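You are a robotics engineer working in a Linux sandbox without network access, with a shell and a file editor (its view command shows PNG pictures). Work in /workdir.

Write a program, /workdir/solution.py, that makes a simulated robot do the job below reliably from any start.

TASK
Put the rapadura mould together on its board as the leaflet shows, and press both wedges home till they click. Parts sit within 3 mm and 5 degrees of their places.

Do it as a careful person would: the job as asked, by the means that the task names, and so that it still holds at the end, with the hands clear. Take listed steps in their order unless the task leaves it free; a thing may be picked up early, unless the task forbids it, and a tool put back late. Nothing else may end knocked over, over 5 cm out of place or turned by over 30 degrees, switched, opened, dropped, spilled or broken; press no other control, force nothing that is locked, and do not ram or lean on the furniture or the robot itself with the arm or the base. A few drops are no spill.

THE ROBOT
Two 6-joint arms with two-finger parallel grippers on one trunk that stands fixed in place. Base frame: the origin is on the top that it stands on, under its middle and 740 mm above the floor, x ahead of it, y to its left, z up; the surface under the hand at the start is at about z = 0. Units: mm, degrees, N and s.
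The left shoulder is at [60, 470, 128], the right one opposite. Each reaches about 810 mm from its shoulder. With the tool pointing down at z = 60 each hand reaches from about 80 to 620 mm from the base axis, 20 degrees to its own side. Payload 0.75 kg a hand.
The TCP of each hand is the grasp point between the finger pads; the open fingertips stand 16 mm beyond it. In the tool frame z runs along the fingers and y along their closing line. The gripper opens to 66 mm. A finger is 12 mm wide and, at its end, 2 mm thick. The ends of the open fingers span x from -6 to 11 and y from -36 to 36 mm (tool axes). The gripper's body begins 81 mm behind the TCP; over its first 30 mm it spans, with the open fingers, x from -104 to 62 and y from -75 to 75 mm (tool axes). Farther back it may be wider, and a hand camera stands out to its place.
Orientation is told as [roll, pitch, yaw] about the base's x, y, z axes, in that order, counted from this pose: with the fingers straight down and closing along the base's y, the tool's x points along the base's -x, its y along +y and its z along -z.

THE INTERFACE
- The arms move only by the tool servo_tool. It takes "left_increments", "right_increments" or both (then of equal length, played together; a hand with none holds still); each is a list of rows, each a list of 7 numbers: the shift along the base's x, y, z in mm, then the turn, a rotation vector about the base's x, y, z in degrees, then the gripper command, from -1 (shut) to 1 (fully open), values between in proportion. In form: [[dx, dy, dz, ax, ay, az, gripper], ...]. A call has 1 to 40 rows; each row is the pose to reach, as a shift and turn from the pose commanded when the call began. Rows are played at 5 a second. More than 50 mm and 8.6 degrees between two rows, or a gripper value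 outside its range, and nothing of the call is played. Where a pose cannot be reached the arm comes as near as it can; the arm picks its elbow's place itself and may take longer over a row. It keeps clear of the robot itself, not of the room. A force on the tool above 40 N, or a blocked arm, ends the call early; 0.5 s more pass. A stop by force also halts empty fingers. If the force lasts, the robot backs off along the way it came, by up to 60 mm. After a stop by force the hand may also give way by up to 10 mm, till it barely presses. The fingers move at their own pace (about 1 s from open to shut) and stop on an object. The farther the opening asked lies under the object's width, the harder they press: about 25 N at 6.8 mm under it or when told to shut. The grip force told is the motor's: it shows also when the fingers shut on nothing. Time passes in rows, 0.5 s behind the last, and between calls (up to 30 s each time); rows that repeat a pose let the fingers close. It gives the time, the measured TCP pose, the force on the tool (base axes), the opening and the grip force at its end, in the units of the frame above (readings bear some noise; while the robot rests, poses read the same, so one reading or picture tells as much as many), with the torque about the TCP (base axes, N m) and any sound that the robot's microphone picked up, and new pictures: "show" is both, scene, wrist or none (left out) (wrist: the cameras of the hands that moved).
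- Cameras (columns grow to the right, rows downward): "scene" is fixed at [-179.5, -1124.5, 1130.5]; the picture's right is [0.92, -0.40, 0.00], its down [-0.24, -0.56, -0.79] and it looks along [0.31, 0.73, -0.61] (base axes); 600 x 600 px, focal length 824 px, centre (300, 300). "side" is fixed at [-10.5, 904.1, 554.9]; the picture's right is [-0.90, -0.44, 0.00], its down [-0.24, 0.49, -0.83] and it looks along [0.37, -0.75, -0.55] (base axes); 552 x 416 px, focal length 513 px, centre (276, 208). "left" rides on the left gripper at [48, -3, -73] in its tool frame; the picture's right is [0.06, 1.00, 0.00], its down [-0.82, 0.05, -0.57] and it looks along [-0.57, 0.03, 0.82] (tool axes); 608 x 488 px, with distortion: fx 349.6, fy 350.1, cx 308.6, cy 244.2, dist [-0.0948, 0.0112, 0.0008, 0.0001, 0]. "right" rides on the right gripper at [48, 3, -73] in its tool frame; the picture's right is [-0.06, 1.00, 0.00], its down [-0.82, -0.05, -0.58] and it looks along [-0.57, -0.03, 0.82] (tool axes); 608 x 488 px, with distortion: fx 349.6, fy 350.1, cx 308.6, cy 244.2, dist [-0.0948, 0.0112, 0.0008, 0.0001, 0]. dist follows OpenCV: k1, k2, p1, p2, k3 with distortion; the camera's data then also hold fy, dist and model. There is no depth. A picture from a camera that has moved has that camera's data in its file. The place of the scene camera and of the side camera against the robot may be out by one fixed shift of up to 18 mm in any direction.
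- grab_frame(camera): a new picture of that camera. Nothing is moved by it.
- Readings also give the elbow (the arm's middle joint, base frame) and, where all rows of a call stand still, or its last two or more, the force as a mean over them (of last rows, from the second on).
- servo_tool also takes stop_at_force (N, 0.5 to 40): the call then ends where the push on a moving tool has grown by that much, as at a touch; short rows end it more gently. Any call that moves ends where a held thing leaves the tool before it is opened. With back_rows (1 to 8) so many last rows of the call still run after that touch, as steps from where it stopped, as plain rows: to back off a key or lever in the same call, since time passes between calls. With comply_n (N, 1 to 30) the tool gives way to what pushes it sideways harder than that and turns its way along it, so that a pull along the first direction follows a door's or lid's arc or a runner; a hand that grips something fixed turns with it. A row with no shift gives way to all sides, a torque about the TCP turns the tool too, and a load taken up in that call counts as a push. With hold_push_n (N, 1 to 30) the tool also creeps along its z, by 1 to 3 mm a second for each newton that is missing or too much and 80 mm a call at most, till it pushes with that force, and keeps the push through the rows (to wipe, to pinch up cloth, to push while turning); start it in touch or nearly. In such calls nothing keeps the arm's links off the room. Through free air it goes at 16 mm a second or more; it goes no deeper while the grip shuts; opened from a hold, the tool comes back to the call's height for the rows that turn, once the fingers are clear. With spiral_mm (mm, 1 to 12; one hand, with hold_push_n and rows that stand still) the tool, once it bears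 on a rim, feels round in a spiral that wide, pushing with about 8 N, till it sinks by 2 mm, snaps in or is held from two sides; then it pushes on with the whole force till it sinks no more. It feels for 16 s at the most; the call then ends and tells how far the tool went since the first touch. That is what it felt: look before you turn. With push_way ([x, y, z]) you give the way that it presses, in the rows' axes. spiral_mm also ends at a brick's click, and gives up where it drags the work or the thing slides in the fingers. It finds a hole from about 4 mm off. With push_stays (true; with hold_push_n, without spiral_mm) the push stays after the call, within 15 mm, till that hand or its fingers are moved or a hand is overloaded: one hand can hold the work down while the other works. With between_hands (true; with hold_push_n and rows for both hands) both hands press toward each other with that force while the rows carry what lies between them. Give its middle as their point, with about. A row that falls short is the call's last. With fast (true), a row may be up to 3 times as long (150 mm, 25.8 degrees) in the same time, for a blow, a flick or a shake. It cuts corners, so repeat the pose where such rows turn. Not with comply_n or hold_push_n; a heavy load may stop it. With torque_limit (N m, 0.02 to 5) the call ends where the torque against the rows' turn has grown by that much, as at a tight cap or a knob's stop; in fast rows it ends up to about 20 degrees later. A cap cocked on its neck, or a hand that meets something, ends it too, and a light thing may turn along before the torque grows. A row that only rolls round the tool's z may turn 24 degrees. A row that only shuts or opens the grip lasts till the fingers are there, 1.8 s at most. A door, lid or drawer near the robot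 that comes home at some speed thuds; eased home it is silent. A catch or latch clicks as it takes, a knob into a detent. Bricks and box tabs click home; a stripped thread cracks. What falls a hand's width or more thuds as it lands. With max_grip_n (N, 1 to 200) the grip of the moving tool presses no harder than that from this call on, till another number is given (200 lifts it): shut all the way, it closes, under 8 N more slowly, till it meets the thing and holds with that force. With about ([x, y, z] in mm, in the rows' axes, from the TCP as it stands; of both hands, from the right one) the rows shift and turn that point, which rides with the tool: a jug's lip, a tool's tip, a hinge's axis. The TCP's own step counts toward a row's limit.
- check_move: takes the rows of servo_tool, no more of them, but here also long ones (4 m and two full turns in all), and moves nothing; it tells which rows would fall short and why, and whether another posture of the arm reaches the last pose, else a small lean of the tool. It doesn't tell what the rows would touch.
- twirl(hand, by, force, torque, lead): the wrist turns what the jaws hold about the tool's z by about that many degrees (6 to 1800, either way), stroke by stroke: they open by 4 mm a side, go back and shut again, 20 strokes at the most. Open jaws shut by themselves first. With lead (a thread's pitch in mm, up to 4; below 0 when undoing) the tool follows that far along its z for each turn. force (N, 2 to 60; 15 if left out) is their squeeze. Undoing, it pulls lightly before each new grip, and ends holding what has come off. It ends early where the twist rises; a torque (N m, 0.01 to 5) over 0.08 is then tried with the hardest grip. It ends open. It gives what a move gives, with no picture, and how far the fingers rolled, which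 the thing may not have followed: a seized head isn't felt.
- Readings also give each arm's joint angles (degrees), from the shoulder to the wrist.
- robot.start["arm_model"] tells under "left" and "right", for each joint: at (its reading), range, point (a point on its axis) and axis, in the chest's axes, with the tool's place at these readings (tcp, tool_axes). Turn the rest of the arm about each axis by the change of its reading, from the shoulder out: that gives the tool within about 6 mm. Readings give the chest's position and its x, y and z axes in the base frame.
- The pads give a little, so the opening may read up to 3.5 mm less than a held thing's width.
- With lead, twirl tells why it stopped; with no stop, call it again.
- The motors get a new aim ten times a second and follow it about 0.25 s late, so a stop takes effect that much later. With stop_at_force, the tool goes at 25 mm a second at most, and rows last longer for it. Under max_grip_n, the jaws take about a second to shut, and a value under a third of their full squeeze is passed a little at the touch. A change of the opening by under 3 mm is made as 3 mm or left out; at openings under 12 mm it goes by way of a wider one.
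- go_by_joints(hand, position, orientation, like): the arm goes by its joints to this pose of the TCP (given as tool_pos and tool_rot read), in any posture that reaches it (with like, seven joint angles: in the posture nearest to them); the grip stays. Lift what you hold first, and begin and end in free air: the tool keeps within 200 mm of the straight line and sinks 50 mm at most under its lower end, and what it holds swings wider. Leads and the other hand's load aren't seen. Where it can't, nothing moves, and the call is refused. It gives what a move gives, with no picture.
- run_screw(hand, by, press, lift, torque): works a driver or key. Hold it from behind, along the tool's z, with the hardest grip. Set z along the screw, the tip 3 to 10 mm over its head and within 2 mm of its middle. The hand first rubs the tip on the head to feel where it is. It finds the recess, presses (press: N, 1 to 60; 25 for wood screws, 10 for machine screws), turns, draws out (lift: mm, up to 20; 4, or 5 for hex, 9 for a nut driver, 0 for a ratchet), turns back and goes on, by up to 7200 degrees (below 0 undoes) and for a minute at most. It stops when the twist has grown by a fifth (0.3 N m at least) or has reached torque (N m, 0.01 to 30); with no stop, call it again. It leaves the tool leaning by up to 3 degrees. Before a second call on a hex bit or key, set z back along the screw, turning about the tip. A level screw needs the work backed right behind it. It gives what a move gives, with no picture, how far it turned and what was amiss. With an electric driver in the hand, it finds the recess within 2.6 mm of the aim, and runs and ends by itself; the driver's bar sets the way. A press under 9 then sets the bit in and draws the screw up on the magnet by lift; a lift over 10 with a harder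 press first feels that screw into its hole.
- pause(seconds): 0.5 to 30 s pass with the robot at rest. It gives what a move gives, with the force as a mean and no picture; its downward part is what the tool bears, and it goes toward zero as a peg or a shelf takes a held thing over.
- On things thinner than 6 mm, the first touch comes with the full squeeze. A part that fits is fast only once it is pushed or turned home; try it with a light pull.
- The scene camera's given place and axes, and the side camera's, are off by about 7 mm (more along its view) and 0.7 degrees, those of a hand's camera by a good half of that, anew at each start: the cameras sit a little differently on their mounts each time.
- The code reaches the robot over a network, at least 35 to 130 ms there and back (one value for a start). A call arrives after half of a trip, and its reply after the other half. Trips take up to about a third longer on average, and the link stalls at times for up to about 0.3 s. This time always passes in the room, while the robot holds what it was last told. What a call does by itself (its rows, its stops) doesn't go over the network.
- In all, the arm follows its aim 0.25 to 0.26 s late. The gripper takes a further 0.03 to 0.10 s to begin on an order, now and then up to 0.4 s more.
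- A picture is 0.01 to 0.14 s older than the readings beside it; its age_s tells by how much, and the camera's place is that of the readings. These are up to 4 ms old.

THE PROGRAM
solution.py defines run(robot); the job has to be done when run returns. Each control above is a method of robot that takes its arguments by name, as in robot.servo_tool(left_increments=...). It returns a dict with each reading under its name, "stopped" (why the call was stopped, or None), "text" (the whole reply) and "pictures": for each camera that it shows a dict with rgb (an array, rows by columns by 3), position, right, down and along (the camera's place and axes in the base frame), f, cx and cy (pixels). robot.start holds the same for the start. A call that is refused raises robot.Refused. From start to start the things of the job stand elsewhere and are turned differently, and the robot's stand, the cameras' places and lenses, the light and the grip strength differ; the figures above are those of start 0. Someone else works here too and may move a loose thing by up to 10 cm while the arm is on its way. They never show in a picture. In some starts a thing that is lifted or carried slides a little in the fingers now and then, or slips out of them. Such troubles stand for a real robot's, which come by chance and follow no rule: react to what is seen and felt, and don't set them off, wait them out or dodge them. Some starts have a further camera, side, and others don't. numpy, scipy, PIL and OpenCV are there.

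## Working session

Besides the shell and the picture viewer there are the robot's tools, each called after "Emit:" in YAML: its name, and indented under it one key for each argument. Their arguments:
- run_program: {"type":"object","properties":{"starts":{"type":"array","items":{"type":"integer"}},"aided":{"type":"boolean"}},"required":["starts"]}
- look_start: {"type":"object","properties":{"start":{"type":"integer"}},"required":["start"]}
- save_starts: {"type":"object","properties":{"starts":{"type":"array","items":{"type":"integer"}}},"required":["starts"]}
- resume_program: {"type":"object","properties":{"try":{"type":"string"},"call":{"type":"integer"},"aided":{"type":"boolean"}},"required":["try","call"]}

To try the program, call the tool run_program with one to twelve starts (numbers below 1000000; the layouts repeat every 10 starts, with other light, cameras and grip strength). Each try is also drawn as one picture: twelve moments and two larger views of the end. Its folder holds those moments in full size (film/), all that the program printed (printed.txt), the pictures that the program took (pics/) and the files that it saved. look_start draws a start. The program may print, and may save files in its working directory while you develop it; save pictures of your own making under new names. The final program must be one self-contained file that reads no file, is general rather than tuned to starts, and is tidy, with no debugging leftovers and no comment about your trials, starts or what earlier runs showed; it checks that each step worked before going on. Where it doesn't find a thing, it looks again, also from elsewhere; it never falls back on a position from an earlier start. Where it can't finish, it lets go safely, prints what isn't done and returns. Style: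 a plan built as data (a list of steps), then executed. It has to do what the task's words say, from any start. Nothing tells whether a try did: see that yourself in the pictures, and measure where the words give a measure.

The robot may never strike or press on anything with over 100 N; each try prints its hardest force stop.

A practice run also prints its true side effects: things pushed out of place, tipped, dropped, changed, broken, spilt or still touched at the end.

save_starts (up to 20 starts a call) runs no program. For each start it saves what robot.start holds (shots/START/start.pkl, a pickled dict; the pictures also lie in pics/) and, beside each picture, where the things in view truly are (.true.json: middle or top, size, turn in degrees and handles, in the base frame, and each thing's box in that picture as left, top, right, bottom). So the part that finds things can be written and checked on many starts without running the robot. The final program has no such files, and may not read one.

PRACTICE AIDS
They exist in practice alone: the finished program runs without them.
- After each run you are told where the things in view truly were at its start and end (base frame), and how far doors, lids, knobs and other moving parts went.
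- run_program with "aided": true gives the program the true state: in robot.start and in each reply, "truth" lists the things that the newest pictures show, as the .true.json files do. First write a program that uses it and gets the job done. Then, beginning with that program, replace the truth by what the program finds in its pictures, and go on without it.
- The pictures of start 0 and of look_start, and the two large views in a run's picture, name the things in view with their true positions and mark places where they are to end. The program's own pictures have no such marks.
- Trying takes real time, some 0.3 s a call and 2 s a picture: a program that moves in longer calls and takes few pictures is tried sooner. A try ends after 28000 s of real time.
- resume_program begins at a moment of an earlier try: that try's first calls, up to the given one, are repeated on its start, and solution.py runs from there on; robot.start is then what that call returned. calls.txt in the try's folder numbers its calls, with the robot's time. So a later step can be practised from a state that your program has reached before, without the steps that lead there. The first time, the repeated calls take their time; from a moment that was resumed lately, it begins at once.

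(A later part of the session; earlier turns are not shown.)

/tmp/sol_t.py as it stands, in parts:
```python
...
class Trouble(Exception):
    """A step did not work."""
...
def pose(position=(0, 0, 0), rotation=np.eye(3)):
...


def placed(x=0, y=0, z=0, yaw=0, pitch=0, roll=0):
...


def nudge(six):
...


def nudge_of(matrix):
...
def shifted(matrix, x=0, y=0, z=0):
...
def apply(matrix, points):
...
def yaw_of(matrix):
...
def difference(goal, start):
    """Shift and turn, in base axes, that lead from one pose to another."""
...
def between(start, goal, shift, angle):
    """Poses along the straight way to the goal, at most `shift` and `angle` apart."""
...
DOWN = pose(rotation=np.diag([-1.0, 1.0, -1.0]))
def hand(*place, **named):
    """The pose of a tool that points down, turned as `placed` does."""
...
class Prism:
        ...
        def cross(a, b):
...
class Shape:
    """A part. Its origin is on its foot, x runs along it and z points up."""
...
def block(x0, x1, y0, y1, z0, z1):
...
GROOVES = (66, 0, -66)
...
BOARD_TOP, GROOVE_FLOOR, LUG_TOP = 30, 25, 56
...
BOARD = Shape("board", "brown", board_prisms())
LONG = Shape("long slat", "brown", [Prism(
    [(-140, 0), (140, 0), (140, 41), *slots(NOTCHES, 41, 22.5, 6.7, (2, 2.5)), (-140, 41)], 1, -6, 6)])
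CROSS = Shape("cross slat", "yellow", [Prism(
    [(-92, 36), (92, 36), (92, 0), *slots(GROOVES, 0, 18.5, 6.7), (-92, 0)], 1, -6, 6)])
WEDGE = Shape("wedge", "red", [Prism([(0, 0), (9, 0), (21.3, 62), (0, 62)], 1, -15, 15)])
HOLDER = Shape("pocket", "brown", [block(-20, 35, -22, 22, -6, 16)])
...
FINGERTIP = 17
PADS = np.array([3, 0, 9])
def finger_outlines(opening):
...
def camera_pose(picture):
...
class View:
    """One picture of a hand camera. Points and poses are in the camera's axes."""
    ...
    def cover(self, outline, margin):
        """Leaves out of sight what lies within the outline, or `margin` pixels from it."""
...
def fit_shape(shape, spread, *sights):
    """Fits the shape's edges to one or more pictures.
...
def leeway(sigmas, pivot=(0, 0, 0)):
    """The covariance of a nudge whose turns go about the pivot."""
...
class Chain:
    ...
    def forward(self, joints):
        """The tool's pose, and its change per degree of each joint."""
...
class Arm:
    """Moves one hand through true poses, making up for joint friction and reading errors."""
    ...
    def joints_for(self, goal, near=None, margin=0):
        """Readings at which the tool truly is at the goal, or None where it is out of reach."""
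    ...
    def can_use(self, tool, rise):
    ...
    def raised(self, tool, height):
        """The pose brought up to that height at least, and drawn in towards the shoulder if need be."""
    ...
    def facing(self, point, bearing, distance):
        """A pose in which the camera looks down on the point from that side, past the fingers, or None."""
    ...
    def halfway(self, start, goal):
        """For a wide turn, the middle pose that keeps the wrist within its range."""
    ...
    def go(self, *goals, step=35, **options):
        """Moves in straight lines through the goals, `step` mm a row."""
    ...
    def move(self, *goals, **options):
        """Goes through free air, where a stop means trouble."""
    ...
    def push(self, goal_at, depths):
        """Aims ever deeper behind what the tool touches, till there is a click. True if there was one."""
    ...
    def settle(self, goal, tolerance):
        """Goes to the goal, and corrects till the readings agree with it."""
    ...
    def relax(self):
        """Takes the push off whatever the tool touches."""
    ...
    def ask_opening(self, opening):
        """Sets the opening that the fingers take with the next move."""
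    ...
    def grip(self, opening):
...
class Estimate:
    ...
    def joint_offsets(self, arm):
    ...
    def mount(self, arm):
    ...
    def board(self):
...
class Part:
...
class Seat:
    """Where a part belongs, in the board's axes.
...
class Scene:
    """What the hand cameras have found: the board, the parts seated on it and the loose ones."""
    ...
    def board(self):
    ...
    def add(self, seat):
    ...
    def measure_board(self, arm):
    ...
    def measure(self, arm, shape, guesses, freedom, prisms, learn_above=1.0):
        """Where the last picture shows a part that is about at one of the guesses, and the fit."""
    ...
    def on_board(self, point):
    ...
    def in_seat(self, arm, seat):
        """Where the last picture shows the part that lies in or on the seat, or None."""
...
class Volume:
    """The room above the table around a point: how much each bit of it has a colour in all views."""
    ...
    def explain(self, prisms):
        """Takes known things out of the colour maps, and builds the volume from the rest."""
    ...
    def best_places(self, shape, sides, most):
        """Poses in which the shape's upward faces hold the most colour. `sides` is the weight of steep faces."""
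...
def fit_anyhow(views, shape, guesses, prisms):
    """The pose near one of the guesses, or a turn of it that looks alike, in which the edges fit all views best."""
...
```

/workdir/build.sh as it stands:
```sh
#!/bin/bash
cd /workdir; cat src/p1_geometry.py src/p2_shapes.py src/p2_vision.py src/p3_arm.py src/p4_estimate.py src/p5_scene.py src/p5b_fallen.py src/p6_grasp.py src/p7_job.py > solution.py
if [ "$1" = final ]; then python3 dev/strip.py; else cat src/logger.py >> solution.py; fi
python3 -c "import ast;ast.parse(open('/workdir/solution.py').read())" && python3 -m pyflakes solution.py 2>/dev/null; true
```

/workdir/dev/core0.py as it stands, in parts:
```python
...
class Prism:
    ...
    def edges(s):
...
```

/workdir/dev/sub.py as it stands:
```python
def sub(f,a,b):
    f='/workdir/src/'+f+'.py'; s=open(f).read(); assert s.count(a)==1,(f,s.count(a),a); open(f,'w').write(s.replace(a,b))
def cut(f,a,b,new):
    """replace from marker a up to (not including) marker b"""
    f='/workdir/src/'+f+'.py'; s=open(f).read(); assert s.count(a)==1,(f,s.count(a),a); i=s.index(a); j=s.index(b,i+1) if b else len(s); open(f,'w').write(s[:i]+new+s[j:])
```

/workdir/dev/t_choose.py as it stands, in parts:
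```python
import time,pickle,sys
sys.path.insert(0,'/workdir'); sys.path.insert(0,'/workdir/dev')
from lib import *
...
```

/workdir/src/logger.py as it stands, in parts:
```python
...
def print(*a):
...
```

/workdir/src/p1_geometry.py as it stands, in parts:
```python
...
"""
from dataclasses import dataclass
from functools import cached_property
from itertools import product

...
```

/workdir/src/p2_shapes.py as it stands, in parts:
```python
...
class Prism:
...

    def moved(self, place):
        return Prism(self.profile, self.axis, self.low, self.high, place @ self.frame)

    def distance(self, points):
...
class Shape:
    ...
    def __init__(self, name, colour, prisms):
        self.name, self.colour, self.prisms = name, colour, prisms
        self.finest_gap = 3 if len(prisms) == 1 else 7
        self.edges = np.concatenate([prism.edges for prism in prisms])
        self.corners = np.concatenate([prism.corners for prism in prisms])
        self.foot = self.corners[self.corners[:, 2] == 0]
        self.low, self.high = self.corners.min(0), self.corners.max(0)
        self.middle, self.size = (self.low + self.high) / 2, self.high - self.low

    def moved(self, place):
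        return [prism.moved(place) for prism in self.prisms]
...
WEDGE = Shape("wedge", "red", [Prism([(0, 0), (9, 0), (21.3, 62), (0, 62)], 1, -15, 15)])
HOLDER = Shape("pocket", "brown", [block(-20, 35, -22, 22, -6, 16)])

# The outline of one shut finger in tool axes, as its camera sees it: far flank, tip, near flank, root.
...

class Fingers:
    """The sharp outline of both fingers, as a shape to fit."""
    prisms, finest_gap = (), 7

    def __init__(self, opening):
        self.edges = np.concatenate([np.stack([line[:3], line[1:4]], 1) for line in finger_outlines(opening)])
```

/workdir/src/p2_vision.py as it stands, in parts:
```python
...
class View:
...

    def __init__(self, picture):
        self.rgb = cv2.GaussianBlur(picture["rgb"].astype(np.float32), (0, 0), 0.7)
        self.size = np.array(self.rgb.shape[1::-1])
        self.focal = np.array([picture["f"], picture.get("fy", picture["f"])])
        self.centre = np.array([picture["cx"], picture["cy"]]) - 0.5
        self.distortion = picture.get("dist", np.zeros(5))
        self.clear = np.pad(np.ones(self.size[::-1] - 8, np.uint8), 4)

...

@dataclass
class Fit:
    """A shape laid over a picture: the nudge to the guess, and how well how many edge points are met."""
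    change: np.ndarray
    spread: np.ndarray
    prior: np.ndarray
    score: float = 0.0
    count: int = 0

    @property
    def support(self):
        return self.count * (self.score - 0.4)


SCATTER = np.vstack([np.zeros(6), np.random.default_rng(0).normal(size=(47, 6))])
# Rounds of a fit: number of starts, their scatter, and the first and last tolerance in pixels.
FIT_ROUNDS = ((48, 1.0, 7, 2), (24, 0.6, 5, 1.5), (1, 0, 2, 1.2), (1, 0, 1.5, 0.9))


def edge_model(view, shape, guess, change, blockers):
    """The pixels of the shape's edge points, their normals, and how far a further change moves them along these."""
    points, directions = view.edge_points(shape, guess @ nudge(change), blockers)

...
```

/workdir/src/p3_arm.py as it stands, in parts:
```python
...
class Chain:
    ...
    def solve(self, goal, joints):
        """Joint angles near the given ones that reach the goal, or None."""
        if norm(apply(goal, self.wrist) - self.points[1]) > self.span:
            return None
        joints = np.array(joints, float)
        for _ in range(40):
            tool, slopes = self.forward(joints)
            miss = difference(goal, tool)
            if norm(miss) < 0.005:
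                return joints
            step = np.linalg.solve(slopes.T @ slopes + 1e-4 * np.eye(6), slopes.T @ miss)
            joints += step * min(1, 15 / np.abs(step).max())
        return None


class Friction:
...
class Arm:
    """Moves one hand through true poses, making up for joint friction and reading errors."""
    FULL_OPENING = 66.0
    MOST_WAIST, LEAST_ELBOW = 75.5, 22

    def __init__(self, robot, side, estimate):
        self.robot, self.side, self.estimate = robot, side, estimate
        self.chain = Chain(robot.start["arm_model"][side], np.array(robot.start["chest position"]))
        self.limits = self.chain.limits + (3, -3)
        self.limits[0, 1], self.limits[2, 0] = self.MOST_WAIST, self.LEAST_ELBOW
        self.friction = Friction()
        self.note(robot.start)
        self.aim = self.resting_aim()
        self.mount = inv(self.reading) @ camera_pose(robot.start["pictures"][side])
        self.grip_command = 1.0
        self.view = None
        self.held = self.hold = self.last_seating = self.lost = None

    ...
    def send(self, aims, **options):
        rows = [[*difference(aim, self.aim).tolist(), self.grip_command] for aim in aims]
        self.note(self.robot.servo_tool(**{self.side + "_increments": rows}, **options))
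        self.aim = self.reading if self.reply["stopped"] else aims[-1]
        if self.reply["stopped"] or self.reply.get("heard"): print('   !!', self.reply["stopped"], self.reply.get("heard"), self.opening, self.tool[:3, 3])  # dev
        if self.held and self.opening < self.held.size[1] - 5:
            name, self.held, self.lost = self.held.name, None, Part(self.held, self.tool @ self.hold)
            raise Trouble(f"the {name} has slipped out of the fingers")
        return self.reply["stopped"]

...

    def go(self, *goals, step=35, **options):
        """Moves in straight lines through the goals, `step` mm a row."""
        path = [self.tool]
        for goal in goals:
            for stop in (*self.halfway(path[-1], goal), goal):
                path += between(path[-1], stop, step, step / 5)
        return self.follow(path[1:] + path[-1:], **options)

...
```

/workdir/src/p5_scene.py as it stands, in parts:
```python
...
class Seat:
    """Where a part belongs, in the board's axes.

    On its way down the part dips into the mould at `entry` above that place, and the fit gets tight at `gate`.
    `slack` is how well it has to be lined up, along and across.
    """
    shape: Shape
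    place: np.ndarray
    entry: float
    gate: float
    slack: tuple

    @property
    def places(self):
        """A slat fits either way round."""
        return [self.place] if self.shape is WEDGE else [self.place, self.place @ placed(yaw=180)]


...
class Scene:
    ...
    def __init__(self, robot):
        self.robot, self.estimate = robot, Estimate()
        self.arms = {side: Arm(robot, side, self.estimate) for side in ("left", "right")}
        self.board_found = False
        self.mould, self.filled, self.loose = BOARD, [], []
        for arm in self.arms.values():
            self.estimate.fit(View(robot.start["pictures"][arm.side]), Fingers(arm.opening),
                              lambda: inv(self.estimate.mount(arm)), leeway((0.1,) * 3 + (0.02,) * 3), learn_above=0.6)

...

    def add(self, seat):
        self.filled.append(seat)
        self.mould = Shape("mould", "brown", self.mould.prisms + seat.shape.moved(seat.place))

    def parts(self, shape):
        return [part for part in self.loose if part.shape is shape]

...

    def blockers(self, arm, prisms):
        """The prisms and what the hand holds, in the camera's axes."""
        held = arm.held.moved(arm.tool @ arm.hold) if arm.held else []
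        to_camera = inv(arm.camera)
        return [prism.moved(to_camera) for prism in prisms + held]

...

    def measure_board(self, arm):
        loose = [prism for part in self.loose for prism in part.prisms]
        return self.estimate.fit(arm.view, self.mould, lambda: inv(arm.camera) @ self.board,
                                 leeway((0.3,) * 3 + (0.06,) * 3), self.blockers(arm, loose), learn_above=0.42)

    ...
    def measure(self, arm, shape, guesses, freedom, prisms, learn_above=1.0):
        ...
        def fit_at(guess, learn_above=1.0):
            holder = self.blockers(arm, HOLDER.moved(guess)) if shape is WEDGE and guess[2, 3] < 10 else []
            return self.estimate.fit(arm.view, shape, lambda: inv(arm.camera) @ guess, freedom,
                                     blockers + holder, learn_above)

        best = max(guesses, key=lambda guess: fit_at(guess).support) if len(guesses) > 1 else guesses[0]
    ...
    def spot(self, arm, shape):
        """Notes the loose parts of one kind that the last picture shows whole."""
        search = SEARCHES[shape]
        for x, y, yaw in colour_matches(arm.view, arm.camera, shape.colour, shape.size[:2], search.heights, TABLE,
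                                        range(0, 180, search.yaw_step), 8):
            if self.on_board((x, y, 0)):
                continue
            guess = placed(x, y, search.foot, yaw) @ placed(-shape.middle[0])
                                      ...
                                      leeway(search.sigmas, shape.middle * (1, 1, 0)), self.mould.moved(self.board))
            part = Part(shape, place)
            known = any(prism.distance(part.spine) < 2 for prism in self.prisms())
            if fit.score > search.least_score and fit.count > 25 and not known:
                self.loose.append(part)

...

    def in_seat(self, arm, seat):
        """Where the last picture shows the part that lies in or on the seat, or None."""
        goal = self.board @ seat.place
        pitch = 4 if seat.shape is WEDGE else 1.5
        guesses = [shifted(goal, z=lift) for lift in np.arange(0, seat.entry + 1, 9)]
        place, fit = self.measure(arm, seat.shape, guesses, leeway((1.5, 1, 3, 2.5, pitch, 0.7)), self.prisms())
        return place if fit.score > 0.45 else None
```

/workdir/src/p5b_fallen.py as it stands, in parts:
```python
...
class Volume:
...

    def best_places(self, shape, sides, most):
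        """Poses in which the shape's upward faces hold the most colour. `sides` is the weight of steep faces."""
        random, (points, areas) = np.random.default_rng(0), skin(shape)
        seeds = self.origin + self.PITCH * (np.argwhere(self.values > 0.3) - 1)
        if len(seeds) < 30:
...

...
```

```bash
cd /workdir; cp -r src src_ctx4; cat > /tmp/e1.py <<'E'
import sys; sys.path.insert(0,'/workdir/dev')
from sub import *
sub('p1_geometry','from dataclasses import dataclass\nfrom functools import cached_property\n','from collections import Counter\nfrom dataclasses import dataclass\nfrom functools import cached_property, lru_cache\n')
# ---- shapes
sub('p2_shapes','''HOLDER = Shape("pocket", "brown", [block(-20, 35, -22, 22, -6, 16)])
''','''POCKET = Shape("pocket", "brown", [block(-20, 35, -22, 22, -6, 16)])
# The room behind the board in which the leaflet leans, in the board's axes.
LEAFLET = Shape("leaflet", "white", [block(-190, 190, 195 + 0.45 * z, 400, z, z + 54) for z in range(0, 270, 54)])
''')
sub('p2_shapes','''class Fingers:''','''@lru_cache
def gripper(opening):
    """Boxes around the fingers, their links, the camera and the gripper's body, in tool axes."""
    half = opening / 2
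    fingers = [block(-4 - 0.4 * up, 9 + 0.2 * up, *sorted((side * half, side * (half + 0.46 * up))),
                     FINGERTIP - up, FINGERTIP - up + 12.5) for up in (12.5, 25, 37.5, 50) for side in (1, -1)]
    return Shape("gripper", "black", fingers + [block(-27, 24, -70 - half, 70 + half, -81, -33),
                                                block(40, 78, -24, 24, -81, -61), block(-104, 78, -75, 75, -200, -81)])


class Fingers:''')
sub('p2_shapes','''    def moved(self, place):
        return [prism.moved(place) for prism in self.prisms]
''','''        self.outline = np.linspace(self.edges[:, 0], self.edges[:, 1], 7).reshape(-1, 3)

    def moved(self, place):
        return [prism.moved(place) for prism in self.prisms]
''')
sub('p2_shapes','self.high - self.low\n\n        self.outline','self.high - self.low\n        self.outline')
# ---- vision
sub('p2_vision','''    def __init__(self, picture):
        self.rgb''','''    def __init__(self, picture):
        self.camera = camera_pose(picture)
        self.rgb''')
# ---- arm
sub('p3_arm','''            joints += step * min(1, 15 / np.abs(step).max())
''','''            joints += step * min(1, 15 / np.abs(step).max())
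            if joints[4] < 0:
                joints[3:] = joints[3] + 180, -joints[4], joints[5] + 180
''')
sub('p3_arm','''    MOST_WAIST, LEAST_ELBOW = 75.5, 22
''','''    MOST_WAIST, LEAST_ELBOW, LEAST_WRIST = 75.5, 22, 12
''')
sub('p3_arm','''        self.limits[0, 1], self.limits[2, 0] = self.MOST_WAIST, self.LEAST_ELBOW
''','''        self.limits[0, 1], self.limits[2, 0], self.limits[4, 0] = self.MOST_WAIST, self.LEAST_ELBOW, self.LEAST_WRIST
''')
cut('p3_arm','        if self.held and self.opening <','    def go(self','''        if self.held and (self.opening < 5 or "left the tool" in (self.reply["stopped"] or "")):
            self.held, self.lost = None, Part(self.held, self.tool @ self.hold)
            raise Trouble(f"the {self.lost.shape.name} has slipped out of the fingers")
        return self.reply["stopped"]

    def can_follow(self, path, joints):
        for goal in path:
            before, joints = joints, self.joints_for(goal, joints)
            if joints is None or np.abs(joints - before).max() > 90:
                return False
        return True

    def way(self, start, goal, step):
        """Poses up to the goal: on the straight line where the joints allow it, else as the joints go."""
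        straight = between(start, goal, step, step / 5)
        first, last = self.joints_for(start), self.joints_for(goal)
        if first is None or last is None or self.can_follow(straight, first):
            return straight
        count = max(len(straight), int(np.abs(last - first).max() / (step / 5)))
        offsets = self.estimate.joint_offsets(self)
        curved = [self.chain.forward(joints + offsets)[0] for joints in np.linspace(first, last, count + 1)]
        line = np.linspace(start[:3, 3], goal[:3, 3], count + 1)
        turning = [pose(point, tool[:3, :3]) for point, tool in zip(line, curved)]
        if self.can_follow(turning, first):
            return turning[1:]
        return [self.raised(tool, point[2]) for point, tool in zip(line, curved)][1:]

''')
sub('p3_arm','''            for stop in (*self.halfway(path[-1], goal), goal):
                path += between(path[-1], stop, step, step / 5)
''','''            path += self.way(path[-1], goal, step)
''')
sub('p3_arm','"""Moves in straight lines through the goals, `step` mm a row."""','"""Moves through the goals, `step` mm a row."""')
# ---- scene
sub('p5_scene','''    @property
    def prisms(self):
        return self.shape.moved(self.place) + (HOLDER.moved(self.place) if self.shape is WEDGE else [])
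''','''    @property
    def stands(self):
        """Whether it is upright on the table, or in its pocket."""
        return self.place[2, 2] > 0.98 and self.place[2, 3] < 12

    @property
    def pocket(self):
        return POCKET.moved(self.place) if self.shape is WEDGE and self.stands and self.place[2, 3] > 3 else []

    @property
    def prisms(self):
        return self.shape.moved(self.place) + self.pocket
''')
sub('p5_scene','''    `slack` is how well it has to be lined up, along and across.
    """
    shape: Shape
    place: np.ndarray
    entry: float
    gate: float
    slack: tuple
''','''    `slack` is how well it has to be lined up, along and across. `side` tells the hand that puts it in.
    """
    shape: Shape
    place: np.ndarray
    entry: float
    gate: float
    slack: tuple
    side: str
''')
sub('p5_scene','''        self.mould, self.filled, self.loose = BOARD, [], []
''','''        self.mould, self.filled, self.loose, self.missed = BOARD, [], [], []
''')
cut('p5_scene','    def add(self, seat):','    def parts(self','''    def other(self, arm):
        return self.arms["right" if arm.side == "left" else "left"]

    def mark(self, seat, filled):
        self.filled = [other for other in self.filled if other is not seat] + [seat] * filled
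        parts = [prism for other in self.filled for prism in other.shape.moved(other.place)]
        self.mould = Shape("mould", "brown", BOARD.prisms + parts)

    def doubt(self, part):
        """Notes that the part is no longer where it was last known."""
        self.loose = [other for other in self.loose if other is not part]
        self.missed.append(part)

''')
cut('p5_scene','    def blockers(self, arm','    def measure_board','''    def obstacles(self, without=None):
        return self.prisms(without) + LEAFLET.moved(self.board)

    def blockers(self, arm, prisms):
        """The prisms, what the hand holds, and the other hand if it offers a part, in the camera's axes."""
        other, to_camera = self.other(arm), inv(arm.camera)
        held = arm.held.moved(arm.tool @ arm.hold) if arm.held else []
        giver = gripper(round(other.opening)).moved(other.tool) if other.held else []
        return [prism.moved(to_camera) for prism in prisms + held + giver]

    def look(self, arm):
        """Takes a picture; measures the held part and the mould in it."""
        arm.view = View(self.robot.grab_frame(camera=arm.side)["pictures"][arm.side])
        for outline in finger_outlines(arm.opening):
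            arm.view.cover(apply(inv(self.estimate.mount(arm)), outline), 7)
        if arm.held:
            self.measure_hold(arm)
        if self.board_found:
            self.measure_board(arm)
        arm.view.camera = arm.camera

    def measure_hold(self, arm):
        """Refines how the part sits in the fingers, and follows it where it has slid or swung."""
        closing = np.abs(arm.hold[1, :3]).argmax()
        axes = [[1, 0, 2], [0, 1, 2], [0, 2, 1]][closing]

        def fitted(swing, shifts, turns):
            seating = pose(PADS) @ placed(pitch=swing) @ pose(-PADS) @ arm.last_seating
            freedom = leeway((*np.take(shifts, axes), *np.take(turns, axes)), apply(inv(seating), PADS))
            fit = fit_shape(arm.held, freedom, (arm.view, inv(self.estimate.mount(arm)) @ seating, ()))
            return fit.score * (fit.count > 20), seating @ nudge(fit.change)

        still_score, still = fitted(0, (0.6, 0.3, 0.6), (0.5, 0.35, 0.4))
        for swings in ((0,), (-30, -22, -15, -8, 8, 15, 22, 30)):
            score, slid = max((fitted(swing, (1.2, 0.3, 3), (0.5, 3, 0.4)) for swing in swings), key=lambda pair: pair[0])
            if score > still_score + 0.05 or still_score < 0.5: print('      still', round(still_score, 2), 'slid', round(score, 2), nudge_of(inv(arm.last_seating) @ slid))  # dev
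            if score > max(still_score + 0.08, 0.55):
                arm.hold = arm.last_seating = slid
                return
            if still_score > 0.5:
                arm.hold = still
                return

''')
sub('p5_scene','''            holder = self.blockers(arm, HOLDER.moved(guess)) if shape is WEDGE and guess[2, 3] < 10 else []
            return self.estimate.fit(arm.view, shape, lambda: inv(arm.camera) @ guess, freedom,
                                     blockers + holder, learn_above)
''','''            pocket = [prism.moved(inv(arm.camera)) for prism in Part(shape, guess).pocket]
            return self.estimate.fit(arm.view, shape, lambda: inv(arm.camera) @ guess, freedom,
                                     blockers + pocket, learn_above)
''')
cut('p5_scene','            part = Part(shape, place)\n            known','    def in_seat','''            if fit.score > search.least_score and fit.count > 25:
                self.add_if_new(Part(shape, place))

    def add_if_new(self, part):
        if all(prism.distance(part.spine) > 2 for prism in self.prisms()):
            self.loose.append(part)

    def spot_fallen(self, views, missed):
        """Notes the parts of one kind that lie in any way around where one was missed."""
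        shape, search = missed.shape, SEARCHES[missed.shape]
        volume = Volume(views, search.lying_colour, missed.middle)
        volume.explain([prism for seat in self.filled for prism in seat.shape.moved(self.board @ seat.place)
                        if seat.shape is shape])
        landings = [placed(*missed.place[:2, 3], z, yaw_of(missed.place)) for z in (0, BOARD_TOP)]
        for _ in range(5):
            volume.explain([prism for part in self.parts(shape) for prism in shape.moved(part.place)])
            guesses = volume.best_places(shape, 3) + landings
            if not guesses:
                break
            place, fit = fit_anyhow(views, shape, guesses, self.prisms())
            part, landings = Part(shape, place), []
            print('     fallen?', round(fit.score, 2), fit.count, part.middle, 'up', place[2, :3].round(2).tolist())  # dev
            if fit.score > 0.62 and fit.support > shape.size.max() / 3:
                standing = placed(*place[:2, 3], search.foot * (place[2, 3] > 3), yaw_of(place))
                self.add_if_new(Part(shape, standing) if part.stands else part)
            volume.explain(shape.moved(guesses[0]))

    def confirm(self, arm, part):
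        """Measures a part again, from near. False where it is not there any more."""
        shape, search = part.shape, SEARCHES[part.shape]
        if part.stands:
            freedom, mistakes = leeway(np.minimum(search.sigmas, 5), shape.middle * (1, 1, 0)), search.mistakes
        else:
            freedom = leeway(search.lying_sigmas, shape.middle)
            mistakes = [pose(shift) for shift in 7 * np.vstack([np.eye(3), -np.eye(3)])]
        place, fit = self.measure(arm, shape, [part.place @ mistake for mistake in [np.eye(4), *mistakes]],
                                  freedom, self.prisms(without=part), learn_above=search.least_score)
        print('     confirm', round(fit.score, 2), fit.count, nudge_of(inv(part.place) @ place)) if not part.stands or fit.score < 0.65 else 0  # dev
        if fit.score > search.least_score:
            part.place = place
        return fit.score > search.least_score

''')
cut('p5_scene','    def in_seat',None,'''    def in_seat(self, arm, seat):
        """The part that the last picture shows in or on the seat, or None."""
        goal = self.board @ seat.place
        pitch = 4 if seat.shape is WEDGE else 1.5
        guesses = [shifted(goal, z=lift) for lift in np.arange(0, seat.entry + 1, 9)]
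        place, fit = self.measure(arm, seat.shape, guesses, leeway((1.5, 1, 3, 2.5, pitch, 0.7)), self.prisms())
        print('     in seat', round(fit.score, 2), fit.count, nudge_of(inv(goal) @ place))  # dev
        return Part(seat.shape, place) if fit.score > 0.5 else None

    def height_in(self, seat, part):
        """How far the highest end of the part is above its place."""
        foot = seat.shape.foot
        return (apply(inv(self.board @ seat.place) @ part.place, foot) - foot)[:, 2].max()


''')
cut('p5_scene','@dataclass\nclass Search','TABLE =','''@dataclass
class Search:
    """How one kind of loose part is looked for, where it stands and where it lies."""
    heights: tuple
    foot: float
    sigmas: tuple
    yaw_step: int
    mistakes: list
    least_score: float
    lying_colour: str
    lying_sigmas: tuple


SEARCHES = {
    LONG: Search((4, 20, 40), 0, (8, 3, 0.3, 0.5, 0.1, 2), 3, [placed(x) for x in range(-70, 71, 23)], 0.55,
                 "light brown", (6, 3, 3, 4, 2.5, 2.5)),
    CROSS: Search((36,), 0, (6, 3, 0.3, 0.5, 0.1, 2), 3, [placed(x) for x in range(-60, 61, 15)], 0.6,
                  "light yellow", (6, 3, 3, 4, 2.5, 2.5)),
    WEDGE: Search((42, 66), 6, (3, 3, 0.5, 1, 1.5, 12), 15,
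                  [placed(10, yaw=yaw) @ placed(-10) for yaw in range(0, 360, 45)], 0.61, "red", (3, 3, 3, 5, 5, 6)),
}
''')
sub('p5b_fallen','''    def best_places(self, shape, sides, most):
        """Poses in which the shape's upward faces hold the most colour. `sides` is the weight of steep faces."""
''','''    def best_places(self, shape, most):
        """Poses in which the shape's faces hold the most colour. Of a slat, the steep faces count little."""
        sides = 1 if shape is WEDGE else 0.1
''')
E
python3 /tmp/e1.py
cat > src/p6_grasp.py <<'E'
# ---------------------------------------------------------------- grasps

def finger_points(opening):
    return np.array([(x, side * (opening / 2 + y), FINGERTIP - up) for up in np.arange(0, 70, 4.0) for side in (1, -1)
                     for x in np.linspace(-4 - 0.35 * up, 9 + 0.2 * up, 4) for y in (0, 2 + 0.46 * up)])


# Points on the hand camera and on the gripper's body, in tool axes.
BODY_POINTS = np.array([(x, y, z) for x, z in ((40, -72), (65, -61), (78, -80)) for y in range(-24, 25, 8)]
                       + [(x, y, -81) for x in np.linspace(-104, 62, 18) for y in np.linspace(-75, 75, 16)])


def clearance(points, prisms):
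    return min([points[:, 2].min()] + [prism.distance(points) for prism in prisms])


def crowding(tool, points, prisms, room=8):
    """A cost that grows as points of the hand come near the table or the prisms."""
    return max(room - clearance(apply(tool, points), prisms), 0) ** 2 / 4


@dataclass(eq=False)
class Grasp:
    """A way to hold a part: the tool's pose in the part's axes before and after the fingers shut.

    `roll` is the angle between the two, and `seats` tells whether the part can be put in while it is held so.
    """
    open_pose: np.ndarray
    shut_pose: np.ndarray
    roll: float
    width: float
    cost: float
    seats: bool

    @property
    def opening(self):
        return self.width + 16 + abs(self.roll) / 2


def grasps_at(pads, width, leans, rolls=(0,), back=0, cost=0, seats=False):
    """Grasps that come down along the z of the frame `pads`, and shut along its y."""
    to_tool = DOWN @ pose(-PADS - (0, 0, back))
    for flip, lean, roll in product((0, 180), leans, rolls):
        leaning = pads @ placed(yaw=flip, pitch=-lean)
        yield Grasp(leaning @ placed(roll=roll) @ to_tool, leaning @ to_tool, roll, width,
                    cost + (lean / 12) ** 2 + abs(roll), seats)


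def slat_grasps(shape, top_offsets, solid_offsets):
    """From the top and the foot across the slat's thickness, from either face across its height."""
    thickness, height = shape.size[1:]
    for x in top_offsets:
        yield from grasps_at(placed(x, 0, height / 2 + 6.7), thickness, (0, 8, -8, 15, -15, 22, -22, 28, -28),
                             (0, 7, -7, 13, -13), cost=abs(x) / 10, seats=True)
    for x, roll in product(solid_offsets, (180, 90, -90)):
        yield from grasps_at(placed(x, 0, height / 2, roll=roll), thickness if roll == 180 else height,
                             (0, 15, -15, 28, -28), back=4.5, cost=abs(x) / 25)


def wedge_grasps():
    """At either end: across the wedge's width from all round, across its thickness from either side."""
    yield from grasps_at(placed(10, 0, 48), WEDGE.size[1], (-25, -15, -32, -40, -46, 0, 15, 25, 32, 40), seats=True)
    for z, thickness in ((14, 11.8), (48, 18.5)):
        middle = placed(thickness / 2, 0, z, pitch=5.6)
        for pitch in range(0, 360, 45):
            yield from grasps_at(middle @ placed(pitch=pitch), WEDGE.size[1], (0, 15, -15), back=4.5, cost=1)
        for roll in (90, -90):
            yield from grasps_at(middle @ placed(roll=roll) @ placed(yaw=90), thickness, (0, 15, -15, 30, -30), cost=1)


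GRASPS = {shape: sorted(found, key=lambda grasp: grasp.cost) for shape, found in (
    (LONG, slat_grasps(LONG, (0, 15, -15, 55, -55, 70, -70), (0, 70, -70))),
    (CROSS, slat_grasps(CROSS, (33, -33, 45, -45, 60, -60), (33, -33, 46, -46))),
    (WEDGE, wedge_grasps()))}
LIFT, MEETING_POINT = 45, (320, 0, 200)


class Planner:
    """Chooses grasps, places on the table, and how the hands pass a fallen part between them."""
    EASY, FAIR, HOPELESS, HANDOVER = 11, 30, 80, 15

    def __init__(self, scene):
        self.scene = scene

    @staticmethod
    def taking_cost(arm, part, grasp, obstacles):
        tool = part.place @ grasp.open_pose
        if tool[2, 2] > -0.6 or not arm.can_use(tool, LIFT):
            return np.inf
        tilt = np.degrees(np.arcsin(abs((part.place @ grasp.shut_pose)[2, 1])))
        fingers = crowding(tool, finger_points(grasp.opening), obstacles, 8 if part.stands else 5)
        return grasp.cost + (tilt / 15) ** 2 + max(fingers, crowding(tool, BODY_POINTS, obstacles))

    @staticmethod
    def placing_cost(arm, start, there, lift, width, obstacles):
        """The cost of bringing the tool from `start` to `there`, where it lets go `lift` higher at the most."""
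        effort = arm.effort(start, there)
        if effort == np.inf:
            return effort
        return (effort + crowding(there, BODY_POINTS, obstacles)
                + 10 * crowding(shifted(there, z=lift), finger_points(width), obstacles, 1.5))

    def choose(self, arm, parts, goals, lift=0):
        """The cost of the best way for one hand to bring a part to a goal, that part, the grasp and the goal."""
        best = self.HOPELESS, None, None, None
        for part in parts:
            obstacles = self.scene.obstacles(without=part)
            for grasp in GRASPS[part.shape]:
                if not grasp.seats or grasp.cost >= best[0]:
                    continue
                taking = self.taking_cost(arm, part, grasp, obstacles)
                for goal in goals if taking < best[0] else ():
                    cost = taking + self.placing_cost(arm, part.place @ grasp.open_pose, goal @ grasp.shut_pose,
                                                      lift, grasp.width, obstacles)
                    if cost < best[0]:
                        best = cost, part, grasp, goal
        return best

    def free_spots(self, shape, ideal, without=None):
        """Both ways to stand a part on the table, clear of all else and near the ideal place."""
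        obstacles = self.scene.obstacles(without)

        def cost(spot):
            room = min(prism.distance(Part(shape, spot).spine) for prism in obstacles)
            return norm(spot[:2, 3] - ideal) / 20 + max(40 - room, 0)

        steps = range(-90, 91, 15)
        spots = (placed(ideal[0] + x, ideal[1] + y, 0, yaw) for x, y, yaw in product(steps, steps, (0, 90)))
        spot = min(spots, key=cost)
        return [spot, spot @ placed(yaw=180)]

    def resting_place(self, arm):
        """A free place for the held part, on that of its sides which is turned away from the hand."""
        shape, turns = arm.held, Rotation.create_group("O").as_matrix()
        spot = self.free_spots(shape, (330, 420) if arm.side == "left" else (300, -300))[0]
        places = [spot @ pose(rotation=axes) for axes in turns if shape is WEDGE or abs(axes[0, 0]) > 0.5]
        places = [shifted(place, z=-apply(place, shape.corners)[:, 2].min()) for place in places]
        return min(places, key=lambda place: min(arm.effort(arm.tool, place @ inv(arm.hold)), 15)
                   + 40 * (place @ inv(arm.hold))[2, 2])

    def meeting(self, shape, giver, held_at, width, grasp):
        """The part's pose in which the other hand best takes it by the grasp, or None where it cannot."""
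        taker, offered = self.scene.other(giver), grasp.shut_pose
        outline = apply(inv(held_at) @ offered, gripper(round(grasp.opening)).outline)
        *fingers, links, camera, body = (prism.distance(outline) for prism in gripper(round(width + 14)).prisms)
        if held_at[:3, 2] @ offered[:3, 2] > 0.45 or min(fingers) < 9 or min(links, camera, body) < 22:
            return None
        to_left = (offered - held_at)[:3, 2] * (1 if giver.side == "left" else -1)
        level = pose(rotation=Rotation.align_vectors([(0, 1, 0)], [to_left])[0].as_matrix())
        best, least = None, np.inf
        for yaw, pitch in product((0, 25, -25), range(0, 360, 20)):
            place = placed(*MEETING_POINT, yaw, pitch) @ level @ pose(-(held_at + offered)[:3, 3] / 2)
            tools = place @ held_at, place @ offered, place @ offered @ placed(z=-100)
            slope = abs(place[2, 0]) * (shape is not WEDGE)
            if slope > 0.5 or max(tool[2, 2] for tool in tools) > 0.1:
                continue
            postures = [arm.joints_for(tool, margin=3) for arm, tool in zip((giver, taker, taker), tools)]
            if all(joints is not None for joints in postures):
                cost = 3 * slope + sum((joints[3] / 90) ** 2 + (joints[5] / 150) ** 2 for joints in postures[:2])
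                best, least = (place, cost) if cost < least else (best, least)
        return best

    def onward(self, shape, giver, grasp, handovers, finals):
        """The grasps by which the part is passed on so many times, to end in one of the final ones; or None."""
        if not handovers:
            return []
        for offered in finals if handovers == 1 else GRASPS[shape]:
            if not offered.roll and self.meeting(shape, giver, grasp.shut_pose, grasp.width, offered) is not None:
                rest = self.onward(shape, self.scene.other(giver), offered, handovers - 1, finals)
                if rest is not None:
                    return [offered] + rest
        return None

    def relay(self, arm, part, goals, lift):
        """The hand that takes the part, and the grasps, one a hand in turn, after which `arm` can put it in."""
        obstacles, all_grasps = self.scene.obstacles(without=part), GRASPS[part.shape]
        ends = {grasp: grasp.cost + min(self.placing_cost(arm, DOWN, goal @ grasp.shut_pose, lift, grasp.width, obstacles)
                                        for goal in goals) for grasp in all_grasps if grasp.seats and not grasp.roll}
        finals = sorted((grasp for grasp in ends if ends[grasp] < self.FAIR / 2), key=ends.get)
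        starts = {(first, grasp, handovers): self.taking_cost(first, part, grasp, obstacles) + self.HANDOVER * handovers
                  for first, handovers in ((self.scene.other(arm), 1), (arm, 2)) for grasp in all_grasps}
        for first, grasp, handovers in sorted(starts, key=starts.get)[:20]:
            if starts[first, grasp, handovers] < self.HOPELESS:
                rest = self.onward(part.shape, first, grasp, handovers, finals)
                if rest:
                    return first, [grasp] + rest
        return None, []


E
cat > src/p7_job.py <<'E'
# ---------------------------------------------------------------- handling parts

PARKED = {"left": hand(260, 420, 240), "right": hand(260, -400, 240)}
SAFE_HEIGHT = 145
CARRY_HEIGHTS = {LONG: 100, CROSS: 120, WEDGE: 105}


class Hands:
    """Moves the hands about, and takes, passes on and releases parts."""

    def __init__(self, scene, planner):
        self.scene, self.planner = scene, planner

    @staticmethod
    def park(arm):
        if norm(difference(PARKED[arm.side], arm.tool)) > 30:
            arm.move(arm.raised(arm.tool, SAFE_HEIGHT), PARKED[arm.side], step=42)

    def travel(self, arm, goal, opening=Arm.FULL_OPENING):
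        """Takes the empty hand over all parts to the goal, with the other hand out of the way."""
        self.park(self.scene.other(arm))
        arm.ask_opening(opening)
        arm.move(arm.raised(arm.tool, SAFE_HEIGHT), arm.raised(goal, SAFE_HEIGHT), goal, step=42)

    def view(self, arm, goal):
        self.travel(arm, goal)
        self.scene.look(arm)

    def look_at(self, first, point, bearing, distance):
        """Looks at the point from one side, with either hand. The arm that did it, or None."""
        for arm in (first, self.scene.other(first)):
            goal = arm.facing(point, bearing, distance)
            outline = gripper(Arm.FULL_OPENING).outline
            if goal is not None and clearance(apply(goal, outline), self.scene.obstacles()) > 15:
                self.view(arm, goal)
                return arm
        return None

    def close_on(self, arm, part, grasp, way):
        """Lines the open hand up with the part, goes in against `way`, and shuts the fingers on it."""
        def tool_at(lift):
            return shifted(part.place @ grasp.open_pose, *(lift * way))

        for lift in (LIFT, 32, 32, 32):
            arm.settle(tool_at(lift), 1.5)
            self.scene.look(arm)
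            if not self.scene.confirm(arm, part):
                self.scene.doubt(part)
                raise Trouble(f"the {part.shape.name} is not where it was")
            miss = difference(tool_at(lift), arm.tool)
            print('   take', lift, miss)  # dev
            if norm(np.cross(miss[:3], way)) < 2.5 and norm(miss[3:]) < 6:
                break
        arm.move(tool_at(0), step=8, stop_at_force=20)
        arm.settle(tool_at(0), 1.2)
        miss = PADS - apply(inv(arm.tool) @ part.place @ grasp.open_pose, PADS)
        arm.grip(0)
        print('   gripped', arm.opening, miss)  # dev
        if abs(arm.opening - grasp.width) > 4:
            self.scene.doubt(part)
            raise Trouble(f"the fingers did not shut on the {part.shape.name}")
        arm.held = part.shape
        arm.hold = arm.last_seating = shifted(inv(grasp.shut_pose), *miss * (-1, 0, -1))

    def take(self, arm, part, grasp):
        closing = (part.place @ grasp.shut_pose)[:3, 1]
        way = np.cross(closing, np.cross((0, 0, 1), closing))
        way /= norm(way)
        self.travel(arm, shifted(part.place @ grasp.open_pose, *(LIFT * way)), grasp.opening)
        self.close_on(arm, part, grasp, way)
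        self.scene.loose.remove(part)
        arm.move(shifted(arm.tool, z=20), step=7)
        self.lift(arm)

    def hand_over(self, giver, grasp):
        """Passes the held part to the other hand, which takes it by the grasp."""
        taker = self.scene.other(giver)
        place = self.planner.meeting(giver.held, giver, inv(giver.hold), giver.opening, grasp)
        if place is None:
            raise Trouble(f"the {giver.held.name} cannot be passed on as it is held")
        self.park(taker)
        giver.move(giver.raised(giver.tool, MEETING_POINT[2]), place @ inv(giver.hold), step=25)
        self.scene.look(giver)
        part = Part(giver.held, giver.tool @ giver.hold)
        tool = part.place @ grasp.open_pose
        taker.ask_opening(grasp.opening)
        taker.move(tool @ placed(z=-100), tool @ placed(z=-LIFT), step=30)
        self.close_on(taker, part, grasp, -tool[:3, 2])
        self.let_go(giver, 70)
        self.park(giver)
        self.scene.look(taker)

    @staticmethod
    def lift(arm):
        """Raises the held part till it clears all others."""
        rise = max(CARRY_HEIGHTS[arm.held] - apply(arm.tool @ arm.hold, arm.held.corners)[:, 2].min(), 0)
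        arm.move(arm.raised(arm.tool, arm.tool[2, 3] + min(rise, 25)), arm.raised(arm.tool, arm.tool[2, 3] + rise),
                 step=20)

    def carry(self, arm, goal):
        """Brings the held part over the goal, keeping it away from the leaflet behind the board."""
        self.park(self.scene.other(arm))
        place, tool = arm.tool @ arm.hold, goal @ inv(arm.hold)
        back = shifted(arm.tool, x=min(self.scene.board[0, 3] + 30 - place[0, 3], 0))
        over = arm.raised(tool, tool[2, 3] + CARRY_HEIGHTS[arm.held] - goal[2, 3])
        arm.move(arm.raised(back, 0), arm.raised(over, back[2, 3]), over, step=25)
        self.scene.look(arm)

    def set_down(self, arm, spot):
        self.carry(arm, spot)
        arm.settle(shifted(spot, z=10) @ inv(arm.hold), 1.5)
        arm.go(shifted(spot, z=-4) @ inv(arm.hold), step=3, touching=True)
        self.scene.loose.append(Part(arm.held, shifted(spot, *(arm.tool @ arm.hold - spot)[:2, 3])))
        self.let_go(arm)

    @staticmethod
    def let_go(arm, distance=35):
        """Opens the fingers and draws them back."""
        arm.held = None
        arm.relax()
        arm.grip(min(arm.opening + 14, arm.FULL_OPENING))
        arm.move(arm.raised(arm.tool @ placed(z=-distance), 0), step=10)
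        arm.grip(arm.FULL_OPENING)

    def press(self, arm, point, depths):
        """Presses on the point with the shut fingertips, ever deeper, till something clicks."""
        tools = [hand(*point, yaw, -lean) @ pose((-PADS[0], 0, -FINGERTIP))
                 for yaw, lean in product(range(0, 360, 30), (0, 12, -12, 24, -24))]
        tool = min(tools, key=lambda tool: arm.effort(arm.tool, tool) + 100 * tool[2, 2])
        self.travel(arm, shifted(tool, z=25), 0)
        self.scene.look(arm)
        arm.settle(shifted(tool, z=8), 1.2)
        clicked = arm.push(lambda depth: shifted(tool, z=-depth), depths)
        arm.move(shifted(tool, z=25), step=10)
        return clicked


class Placing:
    """The held part on its way into a seat."""

    def __init__(self, scene, arm, seat):
        self.scene, self.arm, self.seat = scene, arm, seat
        costs = [Planner.placing_cost(arm, arm.tool, scene.board @ place @ inv(arm.hold), seat.release,
                                      seat.shape.size[1], scene.obstacles()) for place in seat.places]
        self.place = seat.places[np.argmin(costs)]
        if min(costs) == np.inf:
            raise Trouble(f"the {seat.shape.name} cannot be brought to its seat as it is held")

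    def goal(self, lift=0, along=0):
        return self.scene.board @ self.place @ placed(along, 0, lift)

    def tool_at(self, lift, along=0):
        return self.goal(lift, along) @ inv(self.arm.hold)

    def offsets(self, along=0):
        """How far each corner of the part's foot is from its place."""
        foot = self.seat.shape.foot
        return apply(inv(self.goal(0, along)) @ self.arm.tool @ self.arm.hold, foot) - foot

    def miss(self, along=0):
        """The sideways error, as a share of what the seat forgives."""
        return norm(self.offsets(along)[:, :2] / self.seat.slack, axis=1).max()

    def off(self):  # dev
        return nudge_of(inv(self.goal()) @ self.arm.tool @ self.arm.hold)  # dev

    def line_up(self, along=0):
        """Brings the part just above the mould, till the picture shows it in line with its seat."""
        for _ in range(5):
            self.arm.settle(self.tool_at(self.seat.entry + 7, along), 1)
            self.scene.look(self.arm)
            print('   line up', round(self.miss(along), 2), self.off())  # dev
            if self.miss(along) < 1.5:
                return
        if self.miss(along) > 4:
            raise Trouble(f"the {self.seat.shape.name} does not come in line with its seat")

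    def ease_in(self):
        """Lowers a slat; where it stands on an edge, lifts it and tries a little further along."""
        arm, gate = self.arm, self.seat.gate
        self.line_up()
        for along in (0, 1, -1, 2, -2, 3, -3):
            for _ in range(4):
                arm.go(self.tool_at(gate + 4.5, along), step=4, touching=True)
                if self.miss(along) < 1:
                    break
            print('   hover', along, self.off(), arm.force)  # dev
            arm.go(self.tool_at(gate - 7.5, along), step=3, touching=True)
            self.scene.look(arm)
            print('   peck ', along, self.off(), arm.force, self.offsets()[:, 2].max().round(1))  # dev
            if self.offsets()[:, 2].max() < gate - 2:
                break
        else:
            raise Trouble(f"the {self.seat.shape.name} does not go into its seat")
        mould = self.scene.mould.moved(self.scene.board)
        for lift in np.arange(0, gate - 7.5):
            if clearance(apply(self.tool_at(lift), finger_points(arm.opening)), mould) > 1.5:
                arm.go(self.tool_at(lift - 1.5, self.offsets()[:, 0].mean()), step=3, touching=True)
                print('   down', lift, self.off(), arm.force)  # dev
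                break

    def drive_in(self):
        """Lowers a wedge along its ramp and presses it. True if it clicks."""
        self.line_up(2.5)
        self.arm.go(self.tool_at(20, 1.5), self.tool_at(5, 0.5), step=4, touching=True)
        return self.arm.push(lambda depth: self.tool_at(-depth), range(8, 29, 4))


# ---------------------------------------------------------------- the job

SEATS = ([Seat(LONG, placed(0, y, GROOVE_FLOOR), 5, 5, (0.7, 1.0), "left") for y in GROOVES]
         + [Seat(CROSS, placed(x, 0, BOARD_TOP, 90), 36, 17.5, (0.6, 1.2), "left") for x in (-35, 35, 105, -105)]
         + [Seat(WEDGE, placed(111.5, y, BOARD_TOP), 36, 0, (1.0, 1.2), "right") for y in (-33, 33)])
VIEWS = {LONG: ("left", [hand(330, 450, 300, 0, 20), hand(380, 440, 300, -90, 20),
                         hand(380, 560, 300, -90, 20), hand(260, 380, 300, 0, 15)]),
         CROSS: ("right", [hand(330, -220, 280, 90, 15), hand(200, -160, 280, 90, 10),
                           hand(220, -130, 280, 0, 10), hand(380, -170, 250, 0, 10)]),
         WEDGE: ("right", [hand(420, -130, 230), hand(470, -220, 230, 80),
                           hand(400, -60, 190, -30), hand(380, -250, 250, 0, 10)])}
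TABLE_SPOTS = ((340, 150), (400, -120), (380, 440), (180, -80), (180, 300), (350, -350))
WITHIN_BOTH_REACHES = (290, -80)
MOST_HEIGHT = 2.5


class Job:
    """The actions of the plan's steps. Each may be called again after it raised Trouble."""

    def __init__(self, robot):
        self.scene = Scene(robot)
        self.planner = Planner(self.scene)
        self.hands = Hands(self.scene, self.planner)
        self.left, self.right = self.scene.arms.values()
        self.clicked = set()

    def find_board(self):
        for goal in (hand(360, 300, 230, -90), hand(300, 170, 280), hand(380, 250, 300, -90, 10)):
            self.hands.view(self.left, goal)
            if self.scene.find_board(self.left):
                break
        else:
            raise Trouble("the board is not to be seen")
        for arm, goal in ((self.left, hand(-80, 0, 140)), (self.left, hand(-20, 0, 170, 90)),
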